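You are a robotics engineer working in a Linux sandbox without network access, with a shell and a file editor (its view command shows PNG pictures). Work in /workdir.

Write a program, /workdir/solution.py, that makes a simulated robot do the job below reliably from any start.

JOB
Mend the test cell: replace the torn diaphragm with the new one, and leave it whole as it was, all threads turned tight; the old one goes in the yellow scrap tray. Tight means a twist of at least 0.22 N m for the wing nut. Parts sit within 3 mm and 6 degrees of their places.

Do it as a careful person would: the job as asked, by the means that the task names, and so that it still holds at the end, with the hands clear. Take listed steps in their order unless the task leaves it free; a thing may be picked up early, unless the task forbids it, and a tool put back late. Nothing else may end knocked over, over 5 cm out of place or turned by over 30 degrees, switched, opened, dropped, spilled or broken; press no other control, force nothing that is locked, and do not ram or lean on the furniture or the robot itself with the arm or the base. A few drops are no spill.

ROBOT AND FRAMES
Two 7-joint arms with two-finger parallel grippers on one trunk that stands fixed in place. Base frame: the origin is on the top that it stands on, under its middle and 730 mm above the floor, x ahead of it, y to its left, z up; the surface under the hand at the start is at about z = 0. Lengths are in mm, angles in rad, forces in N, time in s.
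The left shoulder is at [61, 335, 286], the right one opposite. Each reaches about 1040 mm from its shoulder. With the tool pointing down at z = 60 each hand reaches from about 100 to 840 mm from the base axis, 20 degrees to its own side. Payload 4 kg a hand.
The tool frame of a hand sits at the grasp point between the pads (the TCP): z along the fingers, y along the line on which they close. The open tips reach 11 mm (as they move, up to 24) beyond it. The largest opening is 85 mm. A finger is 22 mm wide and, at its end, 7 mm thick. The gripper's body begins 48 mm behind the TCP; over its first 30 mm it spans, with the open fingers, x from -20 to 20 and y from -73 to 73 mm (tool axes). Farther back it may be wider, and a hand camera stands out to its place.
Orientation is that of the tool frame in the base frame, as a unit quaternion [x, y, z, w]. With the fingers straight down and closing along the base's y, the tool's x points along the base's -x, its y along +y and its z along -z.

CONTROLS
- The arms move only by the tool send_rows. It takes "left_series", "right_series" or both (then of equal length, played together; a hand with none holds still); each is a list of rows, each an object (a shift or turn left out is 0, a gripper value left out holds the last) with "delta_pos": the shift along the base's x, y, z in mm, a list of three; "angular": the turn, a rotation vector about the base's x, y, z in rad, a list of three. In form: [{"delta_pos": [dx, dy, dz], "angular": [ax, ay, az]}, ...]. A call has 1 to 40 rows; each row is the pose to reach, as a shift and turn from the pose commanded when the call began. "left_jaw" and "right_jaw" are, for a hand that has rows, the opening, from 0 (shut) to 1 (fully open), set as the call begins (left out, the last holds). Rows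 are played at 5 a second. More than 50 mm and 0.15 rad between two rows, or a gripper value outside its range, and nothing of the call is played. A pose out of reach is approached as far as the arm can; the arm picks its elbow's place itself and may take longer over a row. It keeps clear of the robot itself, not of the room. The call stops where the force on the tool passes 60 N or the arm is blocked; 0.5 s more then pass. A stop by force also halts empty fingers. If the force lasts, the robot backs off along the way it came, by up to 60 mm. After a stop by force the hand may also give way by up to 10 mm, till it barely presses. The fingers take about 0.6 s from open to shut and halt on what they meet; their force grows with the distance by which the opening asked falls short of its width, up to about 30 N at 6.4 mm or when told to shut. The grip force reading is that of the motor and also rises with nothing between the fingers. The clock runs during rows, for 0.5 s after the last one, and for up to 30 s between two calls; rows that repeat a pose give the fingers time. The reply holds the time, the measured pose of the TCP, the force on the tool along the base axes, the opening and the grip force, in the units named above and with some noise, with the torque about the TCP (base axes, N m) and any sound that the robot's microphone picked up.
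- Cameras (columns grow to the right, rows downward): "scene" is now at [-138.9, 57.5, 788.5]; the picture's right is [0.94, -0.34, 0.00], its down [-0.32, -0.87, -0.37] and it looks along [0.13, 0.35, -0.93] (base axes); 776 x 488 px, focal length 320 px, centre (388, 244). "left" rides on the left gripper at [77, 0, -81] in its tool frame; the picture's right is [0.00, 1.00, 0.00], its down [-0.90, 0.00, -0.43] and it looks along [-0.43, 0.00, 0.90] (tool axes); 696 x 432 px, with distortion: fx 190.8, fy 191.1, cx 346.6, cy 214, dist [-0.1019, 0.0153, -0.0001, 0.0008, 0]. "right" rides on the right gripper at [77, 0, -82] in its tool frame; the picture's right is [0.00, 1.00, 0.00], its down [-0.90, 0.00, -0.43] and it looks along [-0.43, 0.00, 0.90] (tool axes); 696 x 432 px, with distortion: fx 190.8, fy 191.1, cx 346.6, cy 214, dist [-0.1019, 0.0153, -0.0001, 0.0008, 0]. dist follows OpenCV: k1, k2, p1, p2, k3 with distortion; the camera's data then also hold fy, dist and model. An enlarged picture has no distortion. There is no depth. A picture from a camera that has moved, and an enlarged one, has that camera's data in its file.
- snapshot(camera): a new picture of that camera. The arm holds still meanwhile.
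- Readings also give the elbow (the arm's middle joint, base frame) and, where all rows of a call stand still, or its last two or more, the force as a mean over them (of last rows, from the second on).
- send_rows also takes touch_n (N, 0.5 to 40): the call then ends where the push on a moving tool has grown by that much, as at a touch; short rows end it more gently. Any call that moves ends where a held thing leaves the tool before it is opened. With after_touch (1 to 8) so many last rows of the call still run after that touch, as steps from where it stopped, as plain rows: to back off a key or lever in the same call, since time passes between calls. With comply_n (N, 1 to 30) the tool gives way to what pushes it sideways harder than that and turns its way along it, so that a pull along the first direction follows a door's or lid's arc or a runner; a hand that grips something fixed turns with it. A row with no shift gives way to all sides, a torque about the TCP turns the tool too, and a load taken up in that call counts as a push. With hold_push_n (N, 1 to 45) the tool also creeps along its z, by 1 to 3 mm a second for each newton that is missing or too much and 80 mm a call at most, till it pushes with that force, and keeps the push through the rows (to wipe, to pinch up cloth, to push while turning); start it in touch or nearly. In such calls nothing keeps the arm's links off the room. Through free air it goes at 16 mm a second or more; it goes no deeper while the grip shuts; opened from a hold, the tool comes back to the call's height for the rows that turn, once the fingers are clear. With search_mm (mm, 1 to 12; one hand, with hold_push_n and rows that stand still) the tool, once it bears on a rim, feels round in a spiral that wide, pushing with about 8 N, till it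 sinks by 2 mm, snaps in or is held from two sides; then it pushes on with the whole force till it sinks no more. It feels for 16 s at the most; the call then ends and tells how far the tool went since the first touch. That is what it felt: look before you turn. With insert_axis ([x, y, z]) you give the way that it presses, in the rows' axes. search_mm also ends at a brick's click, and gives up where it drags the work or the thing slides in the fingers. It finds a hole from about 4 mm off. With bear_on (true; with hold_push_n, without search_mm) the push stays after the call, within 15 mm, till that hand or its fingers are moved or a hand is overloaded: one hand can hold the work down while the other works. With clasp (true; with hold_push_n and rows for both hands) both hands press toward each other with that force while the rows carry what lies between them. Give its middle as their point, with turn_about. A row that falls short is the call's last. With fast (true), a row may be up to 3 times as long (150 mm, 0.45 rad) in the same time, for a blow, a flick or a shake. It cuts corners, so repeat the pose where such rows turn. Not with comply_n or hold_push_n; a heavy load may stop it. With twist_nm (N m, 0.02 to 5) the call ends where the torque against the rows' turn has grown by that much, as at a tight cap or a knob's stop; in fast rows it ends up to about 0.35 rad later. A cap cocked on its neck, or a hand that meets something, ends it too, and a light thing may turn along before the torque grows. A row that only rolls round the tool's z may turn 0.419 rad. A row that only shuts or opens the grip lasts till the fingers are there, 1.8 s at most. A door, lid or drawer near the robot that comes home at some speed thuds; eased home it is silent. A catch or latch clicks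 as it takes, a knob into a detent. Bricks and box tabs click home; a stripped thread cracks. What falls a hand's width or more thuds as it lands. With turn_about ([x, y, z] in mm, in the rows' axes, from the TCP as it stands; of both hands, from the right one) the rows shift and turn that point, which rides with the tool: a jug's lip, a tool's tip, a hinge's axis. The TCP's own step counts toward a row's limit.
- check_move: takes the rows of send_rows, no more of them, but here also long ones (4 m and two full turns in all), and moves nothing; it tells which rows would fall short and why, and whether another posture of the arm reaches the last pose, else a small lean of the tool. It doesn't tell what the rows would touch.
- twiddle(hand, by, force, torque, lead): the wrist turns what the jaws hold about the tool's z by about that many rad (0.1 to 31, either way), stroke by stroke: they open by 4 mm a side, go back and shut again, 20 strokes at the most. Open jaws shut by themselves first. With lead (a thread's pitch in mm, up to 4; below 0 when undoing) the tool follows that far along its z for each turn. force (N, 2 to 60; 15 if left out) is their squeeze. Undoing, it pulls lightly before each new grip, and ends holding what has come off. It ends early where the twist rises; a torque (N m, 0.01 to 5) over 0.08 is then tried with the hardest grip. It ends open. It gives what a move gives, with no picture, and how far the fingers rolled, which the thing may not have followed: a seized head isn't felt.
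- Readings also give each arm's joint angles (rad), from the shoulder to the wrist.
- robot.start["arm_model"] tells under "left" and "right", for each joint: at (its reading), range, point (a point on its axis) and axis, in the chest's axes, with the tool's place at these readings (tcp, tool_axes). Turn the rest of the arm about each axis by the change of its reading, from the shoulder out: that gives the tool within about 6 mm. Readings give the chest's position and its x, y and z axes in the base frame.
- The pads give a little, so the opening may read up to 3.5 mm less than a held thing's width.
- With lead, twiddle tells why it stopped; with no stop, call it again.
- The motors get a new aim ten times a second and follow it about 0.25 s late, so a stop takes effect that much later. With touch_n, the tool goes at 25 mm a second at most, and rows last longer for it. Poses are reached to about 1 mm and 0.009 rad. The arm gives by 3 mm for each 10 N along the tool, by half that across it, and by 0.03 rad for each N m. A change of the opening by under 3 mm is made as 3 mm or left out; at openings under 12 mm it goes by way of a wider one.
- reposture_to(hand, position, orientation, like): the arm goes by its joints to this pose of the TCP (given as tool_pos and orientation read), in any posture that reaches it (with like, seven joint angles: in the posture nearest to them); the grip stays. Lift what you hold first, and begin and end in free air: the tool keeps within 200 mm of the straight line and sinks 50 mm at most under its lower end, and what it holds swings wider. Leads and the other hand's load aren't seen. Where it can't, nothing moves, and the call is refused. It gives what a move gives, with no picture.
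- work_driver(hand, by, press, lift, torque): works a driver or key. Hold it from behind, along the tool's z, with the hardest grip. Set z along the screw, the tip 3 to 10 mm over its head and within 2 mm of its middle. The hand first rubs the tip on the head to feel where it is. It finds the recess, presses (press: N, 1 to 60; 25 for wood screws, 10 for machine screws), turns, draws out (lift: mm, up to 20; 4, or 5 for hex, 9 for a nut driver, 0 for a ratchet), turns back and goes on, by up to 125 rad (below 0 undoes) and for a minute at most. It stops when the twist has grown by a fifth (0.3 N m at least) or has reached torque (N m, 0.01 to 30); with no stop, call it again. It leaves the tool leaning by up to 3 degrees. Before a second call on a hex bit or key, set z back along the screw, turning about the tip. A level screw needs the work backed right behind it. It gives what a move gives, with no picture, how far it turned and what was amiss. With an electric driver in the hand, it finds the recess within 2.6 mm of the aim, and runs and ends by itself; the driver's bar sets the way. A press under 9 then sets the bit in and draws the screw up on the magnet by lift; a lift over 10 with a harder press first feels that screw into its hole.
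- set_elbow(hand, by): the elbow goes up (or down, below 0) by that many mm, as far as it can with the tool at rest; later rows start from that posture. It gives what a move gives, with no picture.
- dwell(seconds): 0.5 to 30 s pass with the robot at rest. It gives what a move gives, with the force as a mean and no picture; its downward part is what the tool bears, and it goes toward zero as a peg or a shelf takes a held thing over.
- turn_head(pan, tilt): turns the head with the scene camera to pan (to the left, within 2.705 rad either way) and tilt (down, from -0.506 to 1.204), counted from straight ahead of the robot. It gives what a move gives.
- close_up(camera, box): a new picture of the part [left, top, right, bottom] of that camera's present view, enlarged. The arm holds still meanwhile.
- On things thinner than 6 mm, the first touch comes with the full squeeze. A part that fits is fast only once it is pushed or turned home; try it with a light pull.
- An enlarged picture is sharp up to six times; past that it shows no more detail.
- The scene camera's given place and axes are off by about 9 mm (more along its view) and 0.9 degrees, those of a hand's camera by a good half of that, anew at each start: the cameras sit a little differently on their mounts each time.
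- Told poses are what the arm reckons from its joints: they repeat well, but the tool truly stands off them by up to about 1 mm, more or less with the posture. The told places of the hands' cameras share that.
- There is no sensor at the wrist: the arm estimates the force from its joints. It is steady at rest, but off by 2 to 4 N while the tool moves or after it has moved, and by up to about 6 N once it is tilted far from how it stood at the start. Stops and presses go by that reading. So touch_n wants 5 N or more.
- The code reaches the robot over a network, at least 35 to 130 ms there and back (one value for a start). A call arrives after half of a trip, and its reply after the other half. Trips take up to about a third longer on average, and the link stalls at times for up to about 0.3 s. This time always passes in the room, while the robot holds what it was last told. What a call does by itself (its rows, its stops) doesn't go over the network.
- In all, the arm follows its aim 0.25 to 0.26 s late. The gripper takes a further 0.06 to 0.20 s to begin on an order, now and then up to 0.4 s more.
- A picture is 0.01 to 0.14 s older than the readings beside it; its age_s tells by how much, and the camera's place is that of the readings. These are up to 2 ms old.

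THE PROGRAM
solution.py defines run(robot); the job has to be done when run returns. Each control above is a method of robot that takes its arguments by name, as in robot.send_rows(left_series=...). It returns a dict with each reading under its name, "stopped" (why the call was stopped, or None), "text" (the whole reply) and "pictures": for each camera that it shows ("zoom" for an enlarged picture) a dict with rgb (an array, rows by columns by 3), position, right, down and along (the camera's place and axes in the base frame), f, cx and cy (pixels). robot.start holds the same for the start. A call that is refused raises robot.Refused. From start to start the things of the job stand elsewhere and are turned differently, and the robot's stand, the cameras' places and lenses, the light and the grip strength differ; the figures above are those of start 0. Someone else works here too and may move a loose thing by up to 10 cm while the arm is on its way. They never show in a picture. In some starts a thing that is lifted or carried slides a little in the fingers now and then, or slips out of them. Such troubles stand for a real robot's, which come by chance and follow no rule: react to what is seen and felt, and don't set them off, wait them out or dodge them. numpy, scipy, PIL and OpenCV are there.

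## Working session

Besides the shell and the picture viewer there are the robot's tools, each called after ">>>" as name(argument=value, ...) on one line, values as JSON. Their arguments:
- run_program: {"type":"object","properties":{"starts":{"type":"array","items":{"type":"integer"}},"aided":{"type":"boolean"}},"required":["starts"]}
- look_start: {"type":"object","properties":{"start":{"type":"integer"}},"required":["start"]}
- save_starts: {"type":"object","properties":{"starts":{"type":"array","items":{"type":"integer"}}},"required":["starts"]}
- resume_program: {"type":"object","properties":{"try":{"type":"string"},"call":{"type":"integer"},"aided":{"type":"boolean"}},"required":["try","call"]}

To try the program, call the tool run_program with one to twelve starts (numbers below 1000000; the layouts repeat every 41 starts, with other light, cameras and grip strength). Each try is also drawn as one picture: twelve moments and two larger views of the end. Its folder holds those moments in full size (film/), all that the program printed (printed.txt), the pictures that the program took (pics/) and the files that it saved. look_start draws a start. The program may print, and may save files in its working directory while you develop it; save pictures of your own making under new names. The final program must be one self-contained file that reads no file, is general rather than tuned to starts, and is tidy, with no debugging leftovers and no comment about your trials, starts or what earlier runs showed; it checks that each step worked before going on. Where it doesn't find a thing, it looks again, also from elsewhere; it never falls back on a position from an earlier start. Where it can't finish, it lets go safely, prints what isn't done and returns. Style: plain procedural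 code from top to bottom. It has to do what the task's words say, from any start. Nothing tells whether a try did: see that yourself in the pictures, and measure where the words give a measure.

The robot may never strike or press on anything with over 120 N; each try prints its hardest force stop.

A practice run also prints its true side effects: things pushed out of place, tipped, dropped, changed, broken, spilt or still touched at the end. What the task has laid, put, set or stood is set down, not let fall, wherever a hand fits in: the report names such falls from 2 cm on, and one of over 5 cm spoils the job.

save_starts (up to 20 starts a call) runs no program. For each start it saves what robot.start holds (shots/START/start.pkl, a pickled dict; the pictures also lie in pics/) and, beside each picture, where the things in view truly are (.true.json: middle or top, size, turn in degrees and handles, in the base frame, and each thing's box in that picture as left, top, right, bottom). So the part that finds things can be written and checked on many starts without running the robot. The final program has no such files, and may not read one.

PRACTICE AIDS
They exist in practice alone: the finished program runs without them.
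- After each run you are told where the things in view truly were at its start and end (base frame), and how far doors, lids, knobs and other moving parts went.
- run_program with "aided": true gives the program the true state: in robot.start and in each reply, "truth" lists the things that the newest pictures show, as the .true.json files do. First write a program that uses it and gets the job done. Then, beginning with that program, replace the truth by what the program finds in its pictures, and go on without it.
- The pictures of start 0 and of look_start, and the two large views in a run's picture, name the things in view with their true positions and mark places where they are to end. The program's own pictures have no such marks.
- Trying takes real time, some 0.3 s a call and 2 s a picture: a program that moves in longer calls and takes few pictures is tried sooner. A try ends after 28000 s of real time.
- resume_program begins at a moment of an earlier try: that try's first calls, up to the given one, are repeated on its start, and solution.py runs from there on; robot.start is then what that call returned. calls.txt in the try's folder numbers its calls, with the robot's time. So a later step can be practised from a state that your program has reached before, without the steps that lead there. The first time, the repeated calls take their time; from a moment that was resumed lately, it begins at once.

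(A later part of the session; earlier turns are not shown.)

```bash
cd /workdir; cat src/i_handle.py
```

```text
# ------------------------------------------------------- finding and moving

LOOSE = [2, 2, 2, 0.15, 0.15, 0.15]


def middle_of(job, name):
    thing = job["things"][name]
    corners = corners_of(thing["solids"])
    return apply(thing["pose"], corners[:, 2].max() / 2 * UP), np.linalg.norm(corners[:, :2], axis=1).max()


def neighbours(job, name):
    """The things that may hide some of a part, as (solids, pose)."""
    place = job["things"][name]["pose"][:3, 3]
    return [(thing["solids"], thing["pose"]) for other, thing in job["things"].items()
            if other != name and apart(thing["pose"][:3, 3], place) < 190]


def tumbled(name, place):
    """The poses in which a part may lean or lie on a place."""
    poses = []
    for tilt, yaw in itertools.product(PARTS[name]["tilts"], range(0, 360, 15)):
        pose = standing(place, yaw * DEG) @ pose_of(turn=(tilt * DEG, 0, 0) if tilt > 0 else (0, tilt * DEG, 0))
        corners = apply(pose, corners_of(PARTS[name]["solids"]))
        poses.append(shifted(pose, place - (*corners[:, :2].mean(0), corners[:, 2].min())))
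    return poses


def locate(job, name, reach=9.0, fallen=False):
    """Measures a part within reach of where it is thought to be; gives how well it fits, or nought if it isn't there."""
    thing, others, period = job["things"][name], neighbours(job, name), PARTS[name]["period"]
    middle, radius = middle_of(job, name)
    view, coarse = take_view(job, middle, radius + reach + 12), max(0.75, reach / 22)

    def fit(poses, spread):
        rough = search(view, thing["solids"], poses, others, grid(reach, coarse), coarse, count=3, gap=1.5)
        return best_fit(view, thing["solids"], rough, others, spread, (1.35 * coarse, 1, 0.6, 0.4, 0.3, 0.25))

    span, step = (1.2 * reach * DEG, 3 * DEG) if name == "cover" else (period / 2, period / 15)
    turned = [thing["pose"] @ standing((0, 0, 0), yaw) for yaw in (np.arange(-span, span, step) if period else [0.0])]
    if tilt_of(thing["pose"]) > ASKEW:
        pose, quality = fit(turned if name == "spring" else [thing["pose"]], LOOSE)
    else:
        pose, quality = fit(turned, [2, 2, 0, 0, 0, 0.1 * bool(period)])
    if fallen:
        other_pose, other_quality = fit(turned + tumbled(name, thing["pose"][:3, 3]), LOOSE)
        if other_quality > quality + 0.06:
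            pose, quality = other_pose, other_quality
    if quality < GOOD_FIT or any(solids is thing["solids"] and apart(at[:3, 3], pose[:3, 3]) < 12 for solids, at in others):
        return 0.0
    thing["pose"] = pose
    return quality


def strays(job, name, view):
    """Poses for a lost part at what a view shows on ground that was bare, the known things left out."""
    places = job["places"]
    shown = past_the_robot(view, places, columns(job)) & (job["ground"] == 0)
    for other, thing in job["things"].items():
        if other != name:
            shown &= cv2.dilate(footprint(places, thing["solids"], thing["pose"], view["pose"][:3, 3]), disc(4)) == 0
    return blobs(view, places, shown, PARTS[name]["solids"])


def whereabouts(job, name):
    """Yields the pose that a part was left in, unless it is lost, and then those at which the lookouts show it."""
    thing = job["things"][name]
    if not thing.pop("lost", False):
        yield thing["pose"]
    last = thing["pose"] if tilt_of(thing["pose"]) < ASKEW else fallen_pose(job, name, thing["pose"])
    for view in lookouts(job, last[:3, 3]):
        seen = []
        for thing["pose"] in [last] + [pose for pose in strays(job, name, view) if apart(pose[:3, 3], last[:3, 3]) < 200][:4]:
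            seen.append((locate(job, name, 45 if name == "cover" else 30, fallen=True), thing["pose"]))
        thing["pose"] = last
        yield from (pose for quality, pose in sorted(seen, key=lambda pair: -pair[0]) if quality)


def over_cell(job, name):
    """Brings the hand back over the middle of the cell, and the arm into its best posture."""
    now = stance_now(job)
    goal = hover(job, name, np.r_[job["things"]["cell"]["pose"][:3, 3], now[3], now[4] if job["held"] else 0])
    goal[2] = max(goal[2], now[2])
    if rise(job, goal[2]) and glide(job, goal) and glide(job, np.r_[goal[:3], easy_azimuth(job, goal), goal[4]]):
        swing_elbow_out(job)


def come_over(job, name, goals_of):
    """Brings the open hand over a part that it has seen there; gives the stance that takes it, and if that is a makeshift."""
    thing = job["things"][name]
    if abs(elbow_astray(job)) > ELBOW_PLAY:
        over_cell(job, name)
    for thing["pose"] in itertools.islice(whereabouts(job, name), 10):
        for _ in range(3):
            plan = plan_fetching(job, name, goals_of)
            if plan is None:
                over_cell(job, name)
                plan = plan_fetching(job, name, goals_of)
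            if not (plan and travel(job, hover(job, name, plan[0]), thing["opening"]) and locate(job, name)):
                break
            planned, makeshift = plan
            azimuth = min(grip_azimuths(job, name), key=lambda angle: abs(angle - planned[3]))
            stance = grip_stance(job, name, azimuth, planned[4])
            if apart(stance, planned) < 4 and abs(azimuth - planned[3]) < 0.2:
                return stance, makeshift
    raise Trouble(f"the {name} was not found within reach")


def view_in_hand(job, name):
    middle, radius = middle_of(job, name)
    return take_view(job, middle, min(radius, 40) + 14)


def note_grip(job, name):
    """Notes how a part sits between the jaws that have just shut on it, and how it looks there."""
    thing, tool = job["things"][name], tool_pose(job)
    thing["pose"] = shifted(thing["pose"], -apply(inverse(tool), thing["pose"][:3, 3])[1] * tool[:3, 1])
    view = view_in_hand(job, name)
    points, runs = seen_edges(view, thing["solids"], thing["pose"], neighbours(job, name), 1.0)
    pixels, normals = edges_in_picture(view, thing["pose"], points, runs)
    telling = np.abs((normals * unit(project(view, apply(thing["pose"], points) - UP) - pixels)).sum(1)) > 0.7
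    job["held"] = {"name": name, "pose": inverse(tool) @ thing["pose"], "opening": reading(job, "opening"),
                   "edges": (points[telling], runs[telling])}
    if telling.any():
        job["held"]["look"] = edge_profiles(view, thing["pose"], *job["held"]["edges"])


def measure_sag(job, view):
    """Sees how far the held part has slid down in the fingers."""
    held = job["held"]
    if "look" not in held:
        return
    pose, sags = tool_pose(job) @ held["pose"], np.arange(-2, 14, 0.25)
    likeness = np.array([edge_profiles(view, shifted(pose, -sag * UP), *held["edges"]) @ held["look"] for sag in sags])
    if likeness.max() > max(0.35, likeness[sags < 1.5].max() + 0.2):
        held["pose"] = inverse(tool_pose(job)) @ shifted(pose, -sags[likeness.argmax()] * UP)


def measure_twist(job, view):
    """Sees how far the held cover has turned about its round boss; gives that angle."""
    pose = tool_pose(job) @ job["held"]["pose"]
    turned = [pose @ standing((0, 0, 0), yaw) for yaw in np.arange(-15, 16) * DEG]
    rough = search(view, COVER, turned, [], np.zeros((1, 3)), 1.0, count=3, gap=1.5)
    seen, quality = best_fit(view, COVER, rough, [], [1, 1, 1, 0.01, 0.01, 0.05], (1.5, 1, 0.6, 0.4, 0.3, 0.25))
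    twist = yaw_of(inverse(pose) @ seen) if quality > GOOD_FIT else 0.0
    if abs(twist) < 0.8 * DEG:
        return 0.0
    job["held"]["pose"] = job["held"]["pose"] @ standing((0, 0, 0), twist)
    return twist


def pick(job, name, goals_of):
    """Takes a part and lifts it clear; tells whether the hand then holds it fit for its goals."""
    thing = job["things"][name]
    stance, makeshift = come_over(job, name, goals_of)
    if feel_down(job, stance, (30, 20, 0)) or (makeshift and arrived(job, stance, 6)):
        send(job, STILL * 3, 0)
    if -4.5 < reading(job, "opening") - thing["width"] < 2.5 + 3 * makeshift:
        note_grip(job, name)
    else:
        send(job, STILL * 2, thing["opening"])
        thing["lost"] = True
    rise(job, hover(job, name, stance)[2])
    if makeshift:
        park_held(job)
        if job["held"]:
            raise Trouble(f"there is no room to stand the {name} anew")
    return job["held"] is not None


def lower_onto(job, goal, azimuth):
    """Feels the held part down onto a goal, if need be at spots round it; tells whether it got all the way."""
    held, snug = job["held"], goal["slack"] == SNUG
    rings = ((0, 1), (0.8, 6), (1.7, 8)) if snug else ((0, 1),)
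    for shift in [radius * heading(azimuth + i * TURN / count) for radius, count in rings for i in range(count)]:
        view = view_in_hand(job, held["name"])
        measure_sag(job, view)
        if held["name"] == "cover":
            azimuth -= measure_twist(job, view)
        points = load_points(job, held["name"], held["pose"])
        stance = placing_stance(held["pose"], points, goal["pose"][:3, 3] + shift, azimuth)
        ready = at_height(stance, stance[2] + goal["entry"] + 6)
        if not feel_down(job, ready, (14, 7, 0)):
            return False
        for force, most in ((6, 1.6), (10, 1.6 if snug else 8)):
            press_down(job, stance[2] - 6, force)
            gap = stance_now(job)[2] - stance[2]
            if not job["held"] or gap < most:
                return job["held"] is not None and (gap > -3 or not snug)
        rise(job, ready[2] + 14)
        if not job["held"]:
            break
    return False


def tray_has_moved(job):
    """Looks once more where the tray stands."""
    before = job["things"]["tray"]["pose"][:3, 3]
    find_by_colour(job, "tray", [take_view(job)], before)
    return apart(job["things"]["tray"]["pose"][:3, 3], before) > 10


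def bring(job, name, goals_of):
    """Carries the held part to one of its goals and down onto it, still gripped; gives that goal."""
    goals, stuck = goals_of(job, name), False
    for _ in range(6):
        if not (job["held"] and goals):
            break
        plan = plan_placing(job, name, skyline(job, name), job["held"]["pose"], stance_now(job), goals)
        if plan is None and stuck:
            break
        stuck = plan is None
        if stuck:
            over_cell(job, name)
            continue
        goal, above = plan[0], hover(job, name, plan[1])
        there = travel(job, above)
        if there and goals_of is in_tray:
            if tray_has_moved(job):
                goals = goals_of(job, name)
                continue
            there = arrived(job, above) or travel(job, above)
        if there and job["held"] and lower_onto(job, goal, above[3]):
            return goal
        rise(job, above[2])
        goals = [other for other in goals if apart(other["pose"][:3, 3], goal["pose"][:3, 3]) > 12]
    return None


def release(job, name, goal):
    """Lets a part go on its goal and draws the hand up; tells whether the part is then seen there."""
    thing, stance = job["things"][name], stance_now(job)
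    job["held"] = None
    send(job, STILL * 3, thing["opening"])
    thing["lost"] = tilt_of(thing["pose"]) > TOPPLED
    thing["pose"] = standing((*thing["pose"][:2, 3], goal["pose"][2, 3]), yaw_of(thing["pose"]))
    rise(job, hover(job, name, stance)[2])
    return locate(job, name) > 0 and apart(thing["pose"][:3, 3], goal["pose"][:3, 3]) < goal["slack"]


def park_held(job):
    """Sets whatever is held down on the bench."""
    if job["held"]:
        name = job["held"]["name"]
        goal = bring(job, name, parking)
        if goal:
            release(job, name, goal)


def carry(job, name, goals_of):
    """Moves a part onto one of its goals."""
    for _ in range(6):
        if job["held"] or pick(job, name, goals_of):
            goal = bring(job, name, goals_of)
            if goal and release(job, name, goal):
                return
            park_held(job)
    raise Trouble(f"the {name} could not be set in place")
```

```bash
cd /workdir; cat src/j_nuts.py src/k_job.py; cat dev/debug.py; cat dev/lg.sh
```

```text
# ----------------------------------------------------------- the wing nuts

STUD_TIP = 68.0
ROLL_OPENING = 48
PRIED = 8.65
AMPLE_TWIST = 0.36


def plan_stroke(job, name):
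    """The middle of half a turn of azimuths that the hand can roll through over a nut's stud, with some to spare."""
    place = apply(seat_of(job, name), PARTS[name]["grip"] * UP)
    maps, points = skyline(job, name), hand_points(ROLL_OPENING)
    for spare, turn in itertools.product((0.3, 0.1), sorted(range(-120, 50, 8), key=lambda degrees: abs(degrees + 24))):
        middle = np.r_[place, arm_bearing(job, place) + SIDES[job["hand"]] * turn * DEG, 0]
        over = at_height(middle, CLEAR)
        way = [over, middle, middle + (0, 0, 13, QUARTER + spare, 0), middle - (0, 0, 0, QUARTER + 0.22, 0), middle, over]
        if passable(job, maps, points, way) and reachable(job, way):
            return middle[3]
    raise Trouble(f"the hand can't turn the {name}")


def grip_wings(job, name, azimuth):
    """Rolls the open jaws to an azimuth round a nut on its stud and shuts them; tells whether they hold its wings."""
    goal = grip_stance(job, name, azimuth, 0)
    if reading(job, "opening") < ROLL_OPENING - 4:
        send(job, STILL * 2, ROLL_OPENING)
    send(job, rolling_rows(azimuth - stance_now(job)[3]))
    keep_elbow_up(job)
    if not (arrived(job, goal, 1.8) or glide(job, goal) or glide(job, goal)):
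        raise Trouble(f"the hand can't roll over the {name}")
    send(job, STILL * 2, 0)
    return 5 < reading(job, "opening") < 10


def leave_stud(job, name):
    """Rolls the hand to the middle of its stroke and lifts it."""
    if not job["held"]:
        send(job, STILL * 2, ROLL_OPENING)
    stance = np.r_[stance_now(job)[:3], job["strokes"][name], 0]
    rise(job, stance[2] + 8 * bool(job["held"]))
    send(job, rolling_rows(stance[3] - stance_now(job)[3]))
    rise(job, hover(job, name, stance)[2])


def reach_nut(job, name):
    """Looks how a nut stands on its stud and grips its wings."""
    thing, middle = job["things"][name], job["strokes"][name]
    if not on_cell(job, stance_now(job)):
        over_cell(job, name)
    for turn in (0, -0.6, 0.6, 0):
        stance = grip_stance(job, name, middle, 0)
        over = hover(job, name, stance)
        if travel(job, over + (0, 0, 0, turn, 0), ROLL_OPENING) and locate(job, name, 3):
            thing["pose"][:2, 3] = stance[:2]
            if (arrived(job, over) or glide(job, over)) and feel_down(job, stance, (30, 20, 0)):
                if grip_wings(job, name, middle + wrap(yaw_of(thing["pose"]) - middle, TURN / 2)):
                    return
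            leave_stud(job, name)
    raise Trouble(f"the {name} can't be gripped on its stud")


def regrip(job, name, roll):
    """Lets a nut's wings go and takes them again half a turn from there."""
    if not grip_wings(job, name, stance_now(job)[3] + roll):
        leave_stud(job, name)
        reach_nut(job, name)


def turn_nut(job, name, angle, sink=0.0, **options):
    """Rolls the gripped nut along its thread; tells whether the roll was stopped."""
    thing, before = job["things"][name], stance_now(job)[3]
    stopped = send(job, rolling_rows(angle, PITCH * angle / TURN - sink), **options)
    turned = stance_now(job)[3] - before
    thing["pose"] = standing(thing["pose"][:3, 3] + PITCH * turned / TURN * UP, before + turned)
    return stopped or abs(turned - angle) > 0.1


def comes_off(job):
    """Pulls lightly on the gripped nut; tells whether it follows, and else takes the pull back."""
    before = stance_now(job)[2]
    send(job, straight_rows(5 * UP))
    if stance_now(job)[2] > before + 1.3:
        return True
    send(job, straight_rows(-5 * UP))
    return False


def unscrew(job, name):
    """Turns a nut off its stud and lifts it."""
    reach_nut(job, name)
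    thing = job["things"][name]
    for _ in range(24):
        turn_nut(job, name, max(job["strokes"][name] + QUARTER - stance_now(job)[3], 0.05))
        in_hand = inverse(tool_pose(job)) @ thing["pose"]
        if thing["pose"][2, 3] > STUD_TIP - 2.5 and reading(job, "opening") > 5 and comes_off(job):
            thing["pose"] = tool_pose(job) @ in_hand
            note_grip(job, name)
            leave_stud(job, name)
            return
        regrip(job, name, -TURN / 2)
    raise Trouble(f"the {name} doesn't come off")


def on_stud(job, name):
    pose = shifted(seat_of(job, name), (STUD_TIP - PARTS[name]["seat"]) * UP)
    return [{"pose": pose, "entry": 1, "slack": SNUG, "azimuths": [job["strokes"][name]]}]


def start_thread(job, name):
    """Sets a nut on its stud and turns it till a pull shows that the thread has taken."""
    for _ in range(6):
        if (job["held"] or pick(job, name, on_stud)) and bring(job, name, on_stud):
            held, job["held"] = job["held"], None
            job["things"][name]["pose"] = on_stud(job, name)[0]["pose"]
            turn_nut(job, name, -QUARTER, sink=1.0, twist_nm=0.5)
            if not comes_off(job):
                return
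            job["held"] = held
            leave_stud(job, name)
        park_held(job)
    raise Trouble(f"the {name} doesn't take the thread")


def feels_tight(job, name):
    """Turns the gripped nut on in small steps while the twist grows; tells whether it then was ample.

    The twist is what the reading drops by as the jaws let go."""
    for _ in range(8):
        twist = reading(job, "ft_torque")[2]
        if twist > 0.6 or reading(job, "opening") > PRIED:
            send(job, STILL * 3, ROLL_OPENING)
            if twist - reading(job, "ft_torque")[2] > AMPLE_TWIST:
                return True
            regrip(job, name, 0)
        if stance_now(job)[3] < job["strokes"][name] - QUARTER - 0.1:
            break
        turn_nut(job, name, -0.1)
    return False


def run_down(job, name, height=0.0):
    """Turns the gripped nut down till it is tight or its foot is at a height, and lets it go."""
    thing, low = job["things"][name], job["strokes"][name] - QUARTER
    for _ in range(36):
        angle = (height - thing["pose"][2, 3]) / PITCH * TURN
        if angle > -0.1:
            break
        if stance_now(job)[3] < low + 0.08:
            regrip(job, name, TURN / 2)
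        stopped = turn_nut(job, name, max(low - stance_now(job)[3], angle), twist_nm=0.45)
        if (stopped or reading(job, "opening") > PRIED) and feels_tight(job, name):
            break
    else:
        raise Trouble(f"the {name} doesn't come tight")
    leave_stud(job, name)
    if thing["pose"][2, 3] > PARTS[name]["seat"] + 2.2:
        raise Trouble(f"the {name} binds before it is home")
# ----------------------------------------------------------------- the job

def open_cell(job):
    job["strokes"] = {name: plan_stroke(job, name) for name in NUTS}
    allot_parking(job)
    for name in NUTS:
        unscrew(job, name)
        carry(job, name, parking)
    for name in STACK:
        carry(job, name, parking)


def scrap_torn(job):
    things = job["things"]
    for _ in range(3):
        carry(job, "torn diaphragm", in_tray)
        tray_has_moved(job)
        x, y, _ = apply(inverse(things["tray"]["pose"]), things["torn diaphragm"]["pose"][:3, 3])
        if abs(x) < 60 and abs(y) < 50:
            return
    raise Trouble("the torn diaphragm doesn't lie in the tray")


def fit_new(job):
    carry(job, "new diaphragm", seat)


def close_cell(job):
    for name in reversed(STACK):
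        carry(job, name, seat)


def tighten_nuts(job):
    """Runs one nut just home, so that the cover stays level, tightens the other, and then goes over both."""
    one, other = reversed(NUTS)
    for name, height in ((one, PARTS[one]["seat"]), (other, 0.0)):
        start_thread(job, name)
        run_down(job, name, height)
    for name in (one, other):
        reach_nut(job, name)
        run_down(job, name)
        if not locate(job, name, 3):
            raise Trouble(f"the {name} doesn't sit on the cover")


def clear_away(job):
    """Sets down what is still held, lets go and lifts the hand away."""
    park_held(job)
    while job["held"] and stance_now(job)[2] > 25 and not press_down(job, 20, 8):
        pass
    job["held"] = None
    send(job, STILL * 3, reading(job, "opening") + 20)
    rise(job, 220)


def run(robot):
    start = robot.start
    job = {"robot": robot, "readings": dict(start), "hand": "right", "mount": np.eye(4), "things": {},
           "held": None, "lots": {},
           "bases": {hand: np.array([*start["arm_model"][hand]["point"][0][:2], 0.0]) for hand in SIDES}}
    steps = [("find the things", survey), ("open the cell", open_cell),
             ("put the torn diaphragm in the tray", scrap_torn), ("fit the new diaphragm", fit_new),
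             ("put the cell together", close_cell), ("tighten the wing nuts", tighten_nuts)]
    try:
        while steps:
            steps[0][1](job)
            steps.pop(0)
        print("The test cell is mended and the torn diaphragm lies in the tray.")
    except (Trouble, robot.Refused) as trouble:
        print(f"Stopped: {trouble}. Not done: {'; '.join(what for what, _ in steps)}.")
    try:
        clear_away(job)
    except (Trouble, robot.Refused) as trouble:
        print(f"The hand could not be cleared away: {trouble}.")


# ======================= development wrapper =======================
import builtins, pickle, traceback, time as _time
np.set_printoptions(precision=2, suppress=True, linewidth=200)
_L = open("log.txt", "w"); _S = {"n": 0, "depth": 0, "job": None, "checks": 0, "view": None, "q": [], "limit": 10 ** 9}
def log(*a):
    builtins.print(" " * _S["depth"], *a, file=_L); _L.flush()
def print(*a):
    builtins.print(*a); log("PRINT", *a)
def _safe(f):
    def g(*a):
        try: return f(*a)
        except Exception: log("DEBUGERR", traceback.format_exc()[-400:])
    return g
_TN = {"first wing nut": "wing nut", "second wing nut": "wing nut", "cover": "cell cover", "tray": "scrap tray"}
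@_safe
def _logcall(name, k, r):
    job = _S["job"]; h = job["hand"] if job else "right"
    if name == "check_move":
        _S["checks"] += 1
        if "fall short" in r["text"] and job:
            rr = k[h + "_series"][-1]; tp = tool_pose(job)
            y = Rotation.from_rotvec(rr["angular"]).as_matrix() @ tp[:3, :3]
            log("  #%d CHK" % _S["n"], len(k[h + "_series"]), tp[:3, 3] + rr["delta_pos"], "az%.0f lean%.0f" % ((bearing(y[:, 1]) / DEG + 270) % 360 - 180, math.acos(-y[2, 2] * .99999) / DEG), r["text"].replace("\n", " ")[:260])
    elif name in ("send_rows", "set_elbow", "reposture_to"):
        extra = [l for l in r["text"].split("\n") if not l.startswith(("left", "right", "chest", "head", "time", "hardest", "stops so"))]
        extra += ["SHORT " + l[:150] for l in r["text"].split("\n") if l.startswith(("left", "right")) and "short" in l]
        y = Rotation.from_quat(r[h + "_orientation"]).as_matrix()
        log("  #%d %s t%.0f" % (_S["n"], name[:4] + str(len(k.get(h + "_series", []))), r["time"]), np.array(r[h + "_tool_pos"]), "az%.1f" % ((bearing(y[:, 1]) / DEG + 270) % 360 - 180),
            "F", r[h + "_wrist_force"], "Tz", r[h + "_ft_torque"][2], "o", r[h + "_opening"], "e%.0f j3 %.2f j7 %.2f" % (r[h + "_elbow"][2], r[h + "_joint angles"][2], r[h + "_joint angles"][6]),
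            {a: b for a, b in k.items() if a in ("touch_n", "twist_nm")} or "", " ".join(extra)[:190])
    if "truth" in r and r.get("pictures") and job:
        _S["truth"] = r["truth"]
        seen = _S.setdefault("seen", {})
        for t in r["truth"]:
            if "centre" not in t or "tilt" not in t: continue
            old = seen.setdefault(t["name"], [])
            if not any(np.linalg.norm(np.subtract(t["centre"], o["centre"])) < 4 and abs(t["tilt"] - o["tilt"]) < 3 for o in old):
                if (old and np.linalg.norm(np.subtract(t["centre"], reading(job, "tool_pos"))) > 45) or t["tilt"] > 2:
                    log("  #%d TRUTH" % _S["n"], t["name"], t["centre"], "yaw", t["yaw"], "tilt", t["tilt"])
                old.append(t)
class _Robot:
    def __init__(s, r): s.r = r; s.start = r.start; s.Refused = r.Refused
    def __getattr__(s, name):
        def f(**k):
            _S["n"] += 1
            if _S["n"] > _S["limit"]: raise Trouble("call limit of the test")
            try: r = getattr(s.r, name)(**k)
            except s.r.Refused as x:
                log("#%d REFUSED" % _S["n"], name, x); raise
            _logcall(name, k, r)
            return r
        return f
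def _truth(job, name, pose):
    out = []
    for t in _S.get("truth") or []:
        if t["name"] == _TN.get(name, name):
            sol = job["things"][name]["solids"]
            c = apply(pose, max(s["corners"][:, 2].max() for s in sol) / 2 * UP)
            d = c - np.array(t["centre"])
            out.append((float(np.linalg.norm(d)), "err %s yaw %.1f true %s tilt %s/%.1f" % (d, yaw_of(pose) / DEG, t.get("yaw"), t.get("tilt"), tilt_of(pose) / DEG)))
    return min(out)[1] if out else ""
def _state(job):
    return {k: v for k, v in job.items() if k not in ("robot", "readings", "lens", "places", "ground", "bare", "lots")} | {"readings": {k: v for k, v in job["readings"].items() if k not in ("pictures", "arm_model")}}
_QUIET = ("measure_twist", "strays", "locate", "measure_sag", "tray_has_moved", "plan_taking", "plan_stroke", "comes_off", "note_grip")
@_safe
def _before(name, job, label):
    if name in ("carry", "unscrew", "start_thread", "reach_nut", "clear_away"):
        pickle.dump(_state(job) | {"truth": _S.get("truth")}, open("s%04d_%s.pkl" % (_S["n"], name), "wb"))
    if name not in _QUIET: log(">", name, label, "#%d" % _S["n"])
@_safe
def _after(name, job, a, r, label, c0, t0):
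    more = ""
    if name == "locate":
        pose = job["things"][a[0]]["pose"]
        more = "q %s at %s %s" % (_S["q"], pose[:3, 3], _truth(job, a[0], pose))
    if name == "measure_sag":
        more = "%s in hand %s %s" % (job["held"]["name"], job["held"]["pose"][:3, 3], _truth(job, job["held"]["name"], tool_pose(job) @ job["held"]["pose"]))
    if name == "note_grip": more = "in hand %s n%d" % (job["held"]["pose"][:3, 3], len(job["held"]["edges"][0]))
    if name == "tray_has_moved": more = str(job["things"]["tray"]["pose"][:3, 3])
    if name == "lower_onto" and job["held"]: more = "off goal %s" % (job["things"][job["held"]["name"]]["pose"][:3, 3] - a[0]["pose"][:3, 3])
    if name in ("locate", "measure_sag", "note_grip"):
        v = dict(_S["view"], slopes={}); v["rgb"] = cv2.imencode(".jpg", np.ascontiguousarray(v["rgb"]), [1, 95])[1]
        pickle.dump({"view": v, "state": _state(job), "truth": _S.get("truth"), "args": a if name != "measure_sag" else ()}, open("v%04d_%s.pkl" % (_S["n"], name), "wb"))
    if name == "cell_seen_from_above": more = "q %s" % _S["q"]
    if name in ("survey", "allot_parking"):
        pickle.dump({k: job[k] for k in ("lens", "places", "ground", "bare", "lots")}, open("maps.pkl", "wb"))
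    if name == "allot_parking": more = str({n: (l["pose"][:2, 3].round(), round(l["lean"] / DEG)) for n, l in job["lots"].items()}) + " MISSING " + str([n for n in ORDER[:7] if n not in job["lots"]])
    if name == "strays": more = str([p[:2, 3].round() for p in r])
    if name == "survey":
        more = str({n: (job["things"][n]["pose"][:3, 3], round(yaw_of(job["things"][n]["pose"]) / DEG, 1)) for n in ("cell", "tray", "new diaphragm")}) + str(job["mount"][:3, 3])
    if name == "run_down": more = "z %.2f" % job["things"][a[0]]["pose"][2, 3]
    show = (r[0], r[2]) if name == "plan_taking" and r else np.round(r, 3) if isinstance(r, (float, np.floating)) else (r["pose"][:3, 3] if isinstance(r, dict) else r if isinstance(r, (bool, np.bool_)) else r is not None)
    if True:
        log("<", name, label, "#%d" % _S["n"], show, more, "checks %d cpu %.1f" % (_S["checks"] - c0, _time.process_time() - t0))
def _trace(name):
    f = globals()[name]
    def g(job, *a, **k):
        _S["job"] = job
        label = [x for x in a if isinstance(x, str)] + [x.__name__ for x in a if callable(x)]
        c0, t0 = _S["checks"], _time.process_time(); _S["q"] = []
        _before(name, job, label)
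        _S["depth"] += 1
        try: r = f(job, *a, **k)
        finally: _S["depth"] -= 1
        _after(name, job, a, r, label, c0, t0)
        return r
    globals()[name] = g
for _n in ("survey cell_seen_from_above measure_cell carry pick bring release lower_onto locate measure_sag measure_twist note_grip tray_has_moved over_cell plan_taking unscrew plan_stroke "
           "allot_parking strays reach_nut comes_off start_thread run_down feels_tight clear_away").split(): _trace(_n)
_take_view = take_view
def take_view(*a):
    _S["view"] = _take_view(*a); return _S["view"]
_refine = refine
def refine(*a, **k):
    r = _refine(*a, **k); _S["q"].append(round(r[1], 2)); return r
_calibrate = calibrate
def calibrate(*a):
    r = _calibrate(*a); log("residual", r[2], len(a[0])); return r
_run = run
def run(robot):
    try: _run(_Robot(robot))
    except Exception:
        log(traceback.format_exc()); builtins.print("CRASH, see log")
#!/bin/bash
# lg.sh run start from to  : log lines between call numbers
awk -v a=$3 -v b=$4 '{ if (match($0,/#[0-9]+/)) n=substr($0,RSTART+1,RLENGTH-1)+0; if (n>=a && n<=b) print }' runs/$1_start$2/log.txt | sed -E 's/ +/ /g; s/the force on the tool changed by as much as was asked/TOUCH/; s/; the commanded pose is now the measured one//; s/\(right hand\)//; s/stopped in row/STOP/; s/np.float64//g; s/checks 0 //; s/array//g' | cut -c1-${5:-200}
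```

```bash
cd /workdir; grep -v "^ *#" runs/028_start54/log.txt | sed -E 's/ +/ /g; s/np.float64//g; s/array//g' | grep -n -E "ring|PRINT|piston" | cut -c1-220 | head -120; grep TRUTH runs/028_start54/log.txt | cut -c1-160 | head -40
```

```text
12: < plan_taking ['clamp ring'] #43 (([225.94, 226.02, 65. , 0.79, 0. ]), ([324.96, 197.83, 26. , 1.31, 0. ])) checks 2 cpu 0.1
15: < plan_taking ['piston'] #49 (([225.94, 226.02, 78.5 , 0.79, 0. ]), ([162.44, 84.54, 39.5 , 0.79, 0. ])) checks 2 cpu 0.1
16: < plan_taking ['spring'] #51 (([225.94, 226.02, 80.5 , 0.79, 0. ]), ([ 88.09, 187. , 35.5 , 0.79, 0. ])) checks 2 cpu 0.1
17: < plan_taking ['spring cap'] #53 (([225.94, 226.02, 99.5 , 0.79, 0. ]), ([356.73, 250.89, 29.5 , 0.52, 0. ])) checks 2 cpu 0.1
18: < allot_parking [] #53 False {'cover': (([212., 339.]), 0), 'clamp ring': (([325., 198.]), 0), 'second wing nut': (([223., 123.]), 0), 'first wing nut': (([124., 123.]), 0), 'piston': (([162., 85.]), 0), 'spring': ((
31: > bring ['first wing nut', 'parking'] #119
35: < bring ['first wing nut', 'parking'] #126 [123.51 123.39 0. ] checks 1 cpu 0.6
55: > bring ['second wing nut', 'parking'] #204
59: < bring ['second wing nut', 'parking'] #212 [222.5 123.49 0. ] checks 1 cpu 0.8
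72: > bring ['cover', 'parking'] #229
77: < bring ['cover', 'parking'] #236 [211.69 339.14 0. ] checks 1 cpu 3.0
82: > carry ['spring cap', 'parking'] #239
83: > pick ['spring cap', 'parking'] #239
84: < plan_taking ['spring cap'] #241 (([225.94, 226.02, 99.5 , 0.79, 0. ]), ([356.73, 250.89, 29.5 , 0.52, 0. ])) checks 2 cpu 0.1
85: < locate ['spring cap'] #243 0.604 q [0.6, 0.25, 0.27] at [225.15 225.9 70. ] err [-0.85 -0.1 0. ] yaw 45.1 true -135.0 tilt 0/0.0 checks 0 cpu 0.4
86: < note_grip ['spring cap'] #248 False in hand [-0.34 0. 29.4 ] n126 checks 0 cpu 0.1
87: < pick ['spring cap', 'parking'] #249 True checks 2 cpu 1.1
88: > bring ['spring cap', 'parking'] #249
90: < measure_sag [] #252 False spring cap in hand [-0.34 0. 29.4 ] err [-1.81 -0.75 -0.4 ] yaw 30.7 true -149.0 tilt 0/0.2 checks 0 cpu 0.1
92: < bring ['spring cap', 'parking'] #256 [356.73 250.89 0. ] checks 1 cpu 0.8
93: > release ['spring cap'] #256
94: < locate ['spring cap'] #259 0.552 q [0.55, 0.21, 0.12] at [356.9 252.25 0. ] err [-1.1 0.25 0. ] yaw 30.2 true -150.0 tilt 0/0.0 checks 0 cpu 0.4
95: < release ['spring cap'] #259 True checks 0 cpu 0.4
96: < carry ['spring cap', 'parking'] #259 False checks 3 cpu 2.3
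97: > carry ['spring', 'parking'] #259
98: > pick ['spring', 'parking'] #259
99: < plan_taking ['spring'] #261 (([225.94, 226.02, 80.5 , 0.79, 0. ]), ([ 88.09, 187. , 35.5 , 0.79, 0. ])) checks 2 cpu 0.1
100: < locate ['spring'] #263 0.421 q [0.39, 0.42, 0.34] at [225.13 225.48 45. ] err [-0.87 -0.52 -0. ] yaw 31.9 true -135.0 tilt 0/0.0 checks 0 cpu 1.9
101: < note_grip ['spring'] #268 False in hand [-0.01 0. 35. ] n313 checks 0 cpu 0.2
102: < pick ['spring', 'parking'] #269 True checks 2 cpu 2.3
103: > bring ['spring', 'parking'] #269
105: < measure_sag [] #272 False spring in hand [-0.01 0. 35. ] err [-1.09 -1.54 -0.2 ] yaw 31.5 true -135.0 tilt 0/0.5 checks 0 cpu 0.1
107: < bring ['spring', 'parking'] #276 [ 88.09 187. 0. ] checks 1 cpu 0.3
108: > release ['spring'] #276
109: < locate ['spring'] #279 0.493 q [0.49, 0.49, 0.47] at [ 88.2 188.01 -0. ] err [-0.8 0.01 -0. ] yaw -28.4 true -135.0 tilt 0/0.0 checks 0 cpu 1.5
110: < release ['spring'] #279 True checks 0 cpu 1.5
111: < carry ['spring', 'parking'] #279 False checks 3 cpu 4.2
112: > carry ['piston', 'parking'] #279
113: > pick ['piston', 'parking'] #279
114: < plan_taking ['piston'] #281 (([225.94, 226.02, 78.5 , 0.79, 0. ]), ([162.44, 84.54, 39.5 , 0.79, 0. ])) checks 2 cpu 0.1
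115: < locate ['piston'] #284 0.448 q [0.45, 0.29, 0.27] at [225.24 225.51 39. ] err [-0.76 -0.49 -0.5 ] yaw 45.1 true -135.0 tilt 0/0.0 checks 0 cpu 0.5
116: < note_grip ['piston'] #289 False in hand [-0.02 0. 39.2 ] n159 checks 0 cpu 0.1
117: < pick ['piston', 'parking'] #290 True checks 2 cpu 1.5
118: > bring ['piston', 'parking'] #290
120: < measure_sag [] #293 False piston in hand [-0.02 0. 39.2 ] err [-0.81 -1.04 0.4 ] yaw 45.7 true -134.0 tilt 0/0.3 checks 0 cpu 0.1
122: < bring ['piston', 'parking'] #297 [162.44 84.54 0. ] checks 1 cpu 0.9
123: > release ['piston'] #297
124: < locate ['piston'] #300 0.432 q [0.43, 0.38, 0.15] at [162.32 84.93 0. ] err [-0.68 -1.07 -0.5 ] yaw 45.6 true -134.0 tilt 0/0.0 checks 0 cpu 0.5
125: < release ['piston'] #300 True checks 0 cpu 0.5
126: < carry ['piston', 'parking'] #300 False checks 3 cpu 2.9
127: > carry ['clamp ring', 'parking'] #300
128: > pick ['clamp ring', 'parking'] #300
129: < plan_taking ['clamp ring'] #302 (([225.94, 226.02, 65. , 0.79, 0. ]), ([324.96, 197.83, 26. , 1.31, 0. ])) checks 2 cpu 0.1
130: < locate ['clamp ring'] #305 0.541 q [0.54, 0.28, 0.18] at [225.15 224.86 39. ] err [-0.85 -1.14 0. ] yaw 45.1 true -135.0 tilt 0/0.0 checks 0 cpu 0.8
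131: < note_grip ['clamp ring'] #310 False in hand [-0.47 0. 25.8 ] n439 checks 0 cpu 0.2
132: < pick ['clamp ring', 'parking'] #311 True checks 2 cpu 1.6
133: > bring ['clamp ring', 'parking'] #311
135: < measure_sag [] #315 False clamp ring in hand [-0.47 0. 25.8 ] err [-0.29 0.78 -0.1 ] yaw -104.8 true 75.0 tilt 0/0.3 checks 0 cpu 0.1
137: < bring ['clamp ring', 'parking'] #319 [324.96 197.83 0. ] checks 1 cpu 0.4
138: > release ['clamp ring'] #319
139: < locate ['clamp ring'] #322 0.622 q [0.62, 0.62, 0.19] at [324.71 198.35 0. ] err [-0.29 0.35 0. ] yaw -104.7 true 75.0 tilt 0/0.0 checks 0 cpu 0.8
140: < release ['clamp ring'] #322 True checks 0 cpu 0.8
141: < carry ['clamp ring', 'parking'] #322 False checks 3 cpu 2.8
148: > bring ['torn diaphragm', 'in_tray'] #335
153: < bring ['torn diaphragm', 'in_tray'] #345 [383.25 340.33 4. ] checks 1 cpu 0.3
167: > bring ['new diaphragm', 'seat'] #364
171: < bring ['new diaphragm', 'seat'] #371 [225.94 226.02 36. ] checks 1 cpu 0.2
176: > carry ['clamp ring', 'seat'] #374
177: > pick ['clamp ring', 'seat'] #374
178: < plan_taking ['clamp ring'] #376 (([324.71, 198.35, 26. , 0.52, 0. ]), ([225.94, 226.02, 65. , 0.79, -0. ])) checks 2 cpu 0.1
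179: < locate ['clamp ring'] #378 0.527 q [0.53, 0.27, 0.22] at [324.82 197.57 0. ] err [-0.18 -0.43 0. ] yaw -104.7 true 75.0 tilt 0/0.0 checks 0 cpu 0.8
180: < note_grip ['clamp ring'] #383 False in hand [-0.29 -0. 26.6 ] n439 checks 0 cpu 0.2
181: < pick ['clamp ring', 'seat'] #384 True checks 2 cpu 1.1
182: > bring ['clamp ring', 'seat'] #384
183: PRINT The clamp ring has slipped out of the fingers.
184: < bring ['clamp ring', 'seat'] #386 False checks 1 cpu 0.0
185: > pick ['clamp ring', 'seat'] #386
186: < strays ['clamp ring'] #390 True [([361., 217.])] checks 0 cpu 0.2
187: < locate ['clamp ring'] #391 0.279 q [0.28, 0.18, 0.17, 0.23, 0.32, 0.24] at [226.23 226.85 39. ] checks 0 cpu 11.2
188: < locate ['clamp ring'] #392 0.461 q [0.46, 0.21, 0.19, 0.49, 0.2, 0.27] at [363.31 224.63 0. ] checks 0 cpu 8.7
189: < plan_taking ['clamp ring'] #394 (([363.31, 224.63, 26. , 1.57, 0. ]), ([225.94, 226.02, 65. , 0.79, -0. ])) checks 2 cpu 0.1
190: < locate ['clamp ring'] #397 0.545 q [0.55, 0.25, 0.22] at [362.97 224.28 -0. ] checks 0 cpu 0.7
191: < note_grip ['clamp ring'] #402 False in hand [-0.29 0. 26.4 ] n327 checks 0 cpu 0.2
192: < pick ['clamp ring', 'seat'] #403 True checks 3 cpu 21.2
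193: > bring ['clamp ring', 'seat'] #403
195: < measure_sag [] #406 False clamp ring in hand [-0.29 0. 26.4 ] err [-1.31 -1.38 0. ] yaw -40.6 true 64.0 tilt 180/0.1 checks 0 cpu 0.1
197: < bring ['clamp ring', 'seat'] #411 [225.94 226.02 39. ] checks 1 cpu 0.2
198: > release ['clamp ring'] #411
199: < locate ['clamp ring'] #414 0.296 q [0.3, 0.27, 0.29] at [225.88 226.94 39. ] err [-1.12 -1.06 -2. ] yaw -40.1 true 61.0 tilt 176/0.0 checks 0 cpu 0.6
200: < release ['clamp ring'] #414 True checks 0 cpu 0.6
201: < carry ['clamp ring', 'seat'] #414 False checks 7 cpu 23.1
202: > carry ['piston', 'seat'] #414
203: > pick ['piston', 'seat'] #414
204: < plan_taking ['piston'] #416 (([162.32, 84.93, 39.5 , 0.79, 0. ]), ([225.94, 226.02, 78.5 , 0.79, -0. ])) checks 2 cpu 0.1
205: < locate ['piston'] #419 0.44 q [0.44, 0.23, 0.15] at [162.33 84.95 0. ] err [-0.67 -1.05 -0.5 ] yaw 45.6 true -134.0 tilt 0/0.0 checks 0 cpu 0.6
206: < note_grip ['piston'] #424 False in hand [ 0.45 0. 39.8 ] n198 checks 0 cpu 0.1
207: < pick ['piston', 'seat'] #425 True checks 2 cpu 0.8
208: > bring ['piston', 'seat'] #425
210: < measure_sag [] #428 False piston in hand [ 0.45 0. 39.8 ] err [-0.25 0.1 0.2 ] yaw 45.2 true -135.0 tilt 0/0.2 checks 0 cpu 0.1
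212: < bring ['piston', 'seat'] #432 [225.94 226.02 39. ] checks 1 cpu 0.2
213: > release ['piston'] #432
214: < locate ['piston'] #435 0.375 q [0.38, 0.26, 0.29] at [224.53 225.11 39. ] err [-1.47 -1.89 -0.5 ] yaw 45.2 true -135.0 tilt 0/0.0 checks 0 cpu 0.4
215: < release ['piston'] #435 True checks 0 cpu 0.4
216: < carry ['piston', 'seat'] #435 False checks 3 cpu 1.4
217: > carry ['spring', 'seat'] #435
218: > pick ['spring', 'seat'] #435
219: < plan_taking ['spring'] #437 (([ 88.2 , 188.01, 35.5 , 0.79, 0. ]), ([225.94, 226.02, 80.5 , 0.79, 0. ])) checks 2 cpu 0.1
220: < locate ['spring'] #439 0.511 q [0.5, 0.51, 0.5] at [ 87.46 187.72 0. ] err [-1.54 -0.28 0. ] yaw 54.9 true -135.0 tilt 0/0.0 checks 0 cpu 2.2
221: < pick ['spring', 'seat'] #445 False checks 2 cpu 2.3
222: > pick ['spring', 'seat'] #445
223: < strays ['spring'] #449 True [([ 55., 225.])] checks 0 cpu 0.3
224: < locate ['spring'] #450 0.0 q [0.05, 0.05, 0.05, 0.05, 0.04, 0.04] at [ 87.46 187.72 0. ] err [ 32.46 -40.28 0. ] yaw 54.9 true -131.0 tilt 0/0.0 checks 0 cpu 18.9
225: < locate ['spring'] #451 0.443 q [0.44, 0.44, 0.41, 0.37, 0.43, 0.41] at [ 54.95 227.94 -0. ] err [-0.05 -0.06 -0. ] yaw -96.3 true -131.0 tilt 0/0.0 checks 0 cpu 15.8
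226: < plan_taking ['spring'] #453 (([ 56.2 , 225.77, 36.58, -1.05, -0.14]), ([227.71, 227.79, 81.58, 0.79, -0.14])) checks 2 cpu 0.1
227: < locate ['spring'] #455 0.475 q [0.45, 0.47, 0.47] at [ 54.16 228.66 0. ] err [-0.84 0.66 0. ] yaw 155.9 true -131.0 tilt 0/0.0 checks 0 cpu 1.2
228: < note_grip ['spring'] #460 False in hand [ 3.32 0. 36.8 ] n497 checks 0 cpu 0.1
229: < pick ['spring', 'seat'] #461 True checks 3 cpu 36.4
230: > bring ['spring', 'seat'] #461
232: < measure_sag [] #464 False spring in hand [ 3.32 0. 36.8 ] err [-0.69 -1.16 -0.01] yaw -99.0 true -27.0 tilt 0/0.4 checks 0 cpu 0.1
234: < bring ['spring', 'seat'] #468 [225.94 226.02 45. ] checks 1 cpu 0.1
     #7 TRUTH wing nut [178.0, 178.0, 75.0] yaw -135.0 tilt 0
     #20 TRUTH stud cap [-148.0, 4.0, 12.0] yaw -125.0 tilt 0
     #116 TRUTH blanking plug [-196.0, -42.0, 12.0] yaw -138.0 tilt 0
      #122 TRUTH square bung [-244.0, 3.0, 9.0] yaw -136.0 tilt 0
      #129 TRUTH wing nut [124.0, 124.0, 14.0] yaw 45.0 tilt 0
      #215 TRUTH wing nut [222.0, 124.0, 14.0] yaw 150.0 tilt 0
      #239 TRUTH cell cover [212.0, 340.0, 19.0] yaw -135.0 tilt 0
      #259 TRUTH spring cap [358.0, 252.0, 8.0] yaw -150.0 tilt 0
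      #279 TRUTH spring [89.0, 188.0, 15.0] yaw -135.0 tilt 0
      #300 TRUTH piston [163.0, 86.0, 14.0] yaw -134.0 tilt 0
      #322 TRUTH clamp ring [325.0, 198.0, 7.0] yaw 75.0 tilt 0
      #339 TRUTH hose plug [612.0, 638.0, 8.0] yaw -32.0 tilt 90
      #339 TRUTH hose plug [581.0, 669.0, 8.0] yaw 103.0 tilt 90
      #339 TRUTH hose plug [542.0, 708.0, 8.0] yaw -19.0 tilt 90
      #339 TRUTH hose plug [511.0, 740.0, 8.0] yaw 122.0 tilt 90
      #348 TRUTH torn diaphragm [384.0, 342.0, 14.0] yaw -119.0 tilt 0
      #374 TRUTH new diaphragm [226.0, 227.0, 46.0] yaw -96.0 tilt 0
      #402 TRUTH clamp ring [363.0, 225.0, 7.0] yaw 109.0 tilt 180
      #402 TRUTH spring cap [335.0, 289.0, 8.0] yaw -70.0 tilt 0
      #406 TRUTH clamp ring [228.0, 228.0, 89.0] yaw 64.0 tilt 180
      #414 TRUTH clamp ring [227.0, 228.0, 48.0] yaw 61.0 tilt 176
     #449 TRUTH spring [55.0, 228.0, 15.0] yaw -131.0 tilt 0
      #522 TRUTH cell cover [226.0, 227.0, 125.0] yaw -135.0 tilt 3
      #592 TRUTH cell cover [224.0, 227.0, 126.0] yaw -134.0 tilt 9
      #621 TRUTH cell cover [226.0, 225.0, 73.0] yaw -135.0 tilt 4
      #648 TRUTH cell cover [226.0, 226.0, 118.0] yaw -136.0 tilt 9
      #663 TRUTH cell cover [212.0, 339.0, 117.0] yaw -135.0 tilt 5
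      #1023 TRUTH cell cover [228.0, 228.0, 78.0] yaw -136.0 tilt 9
```

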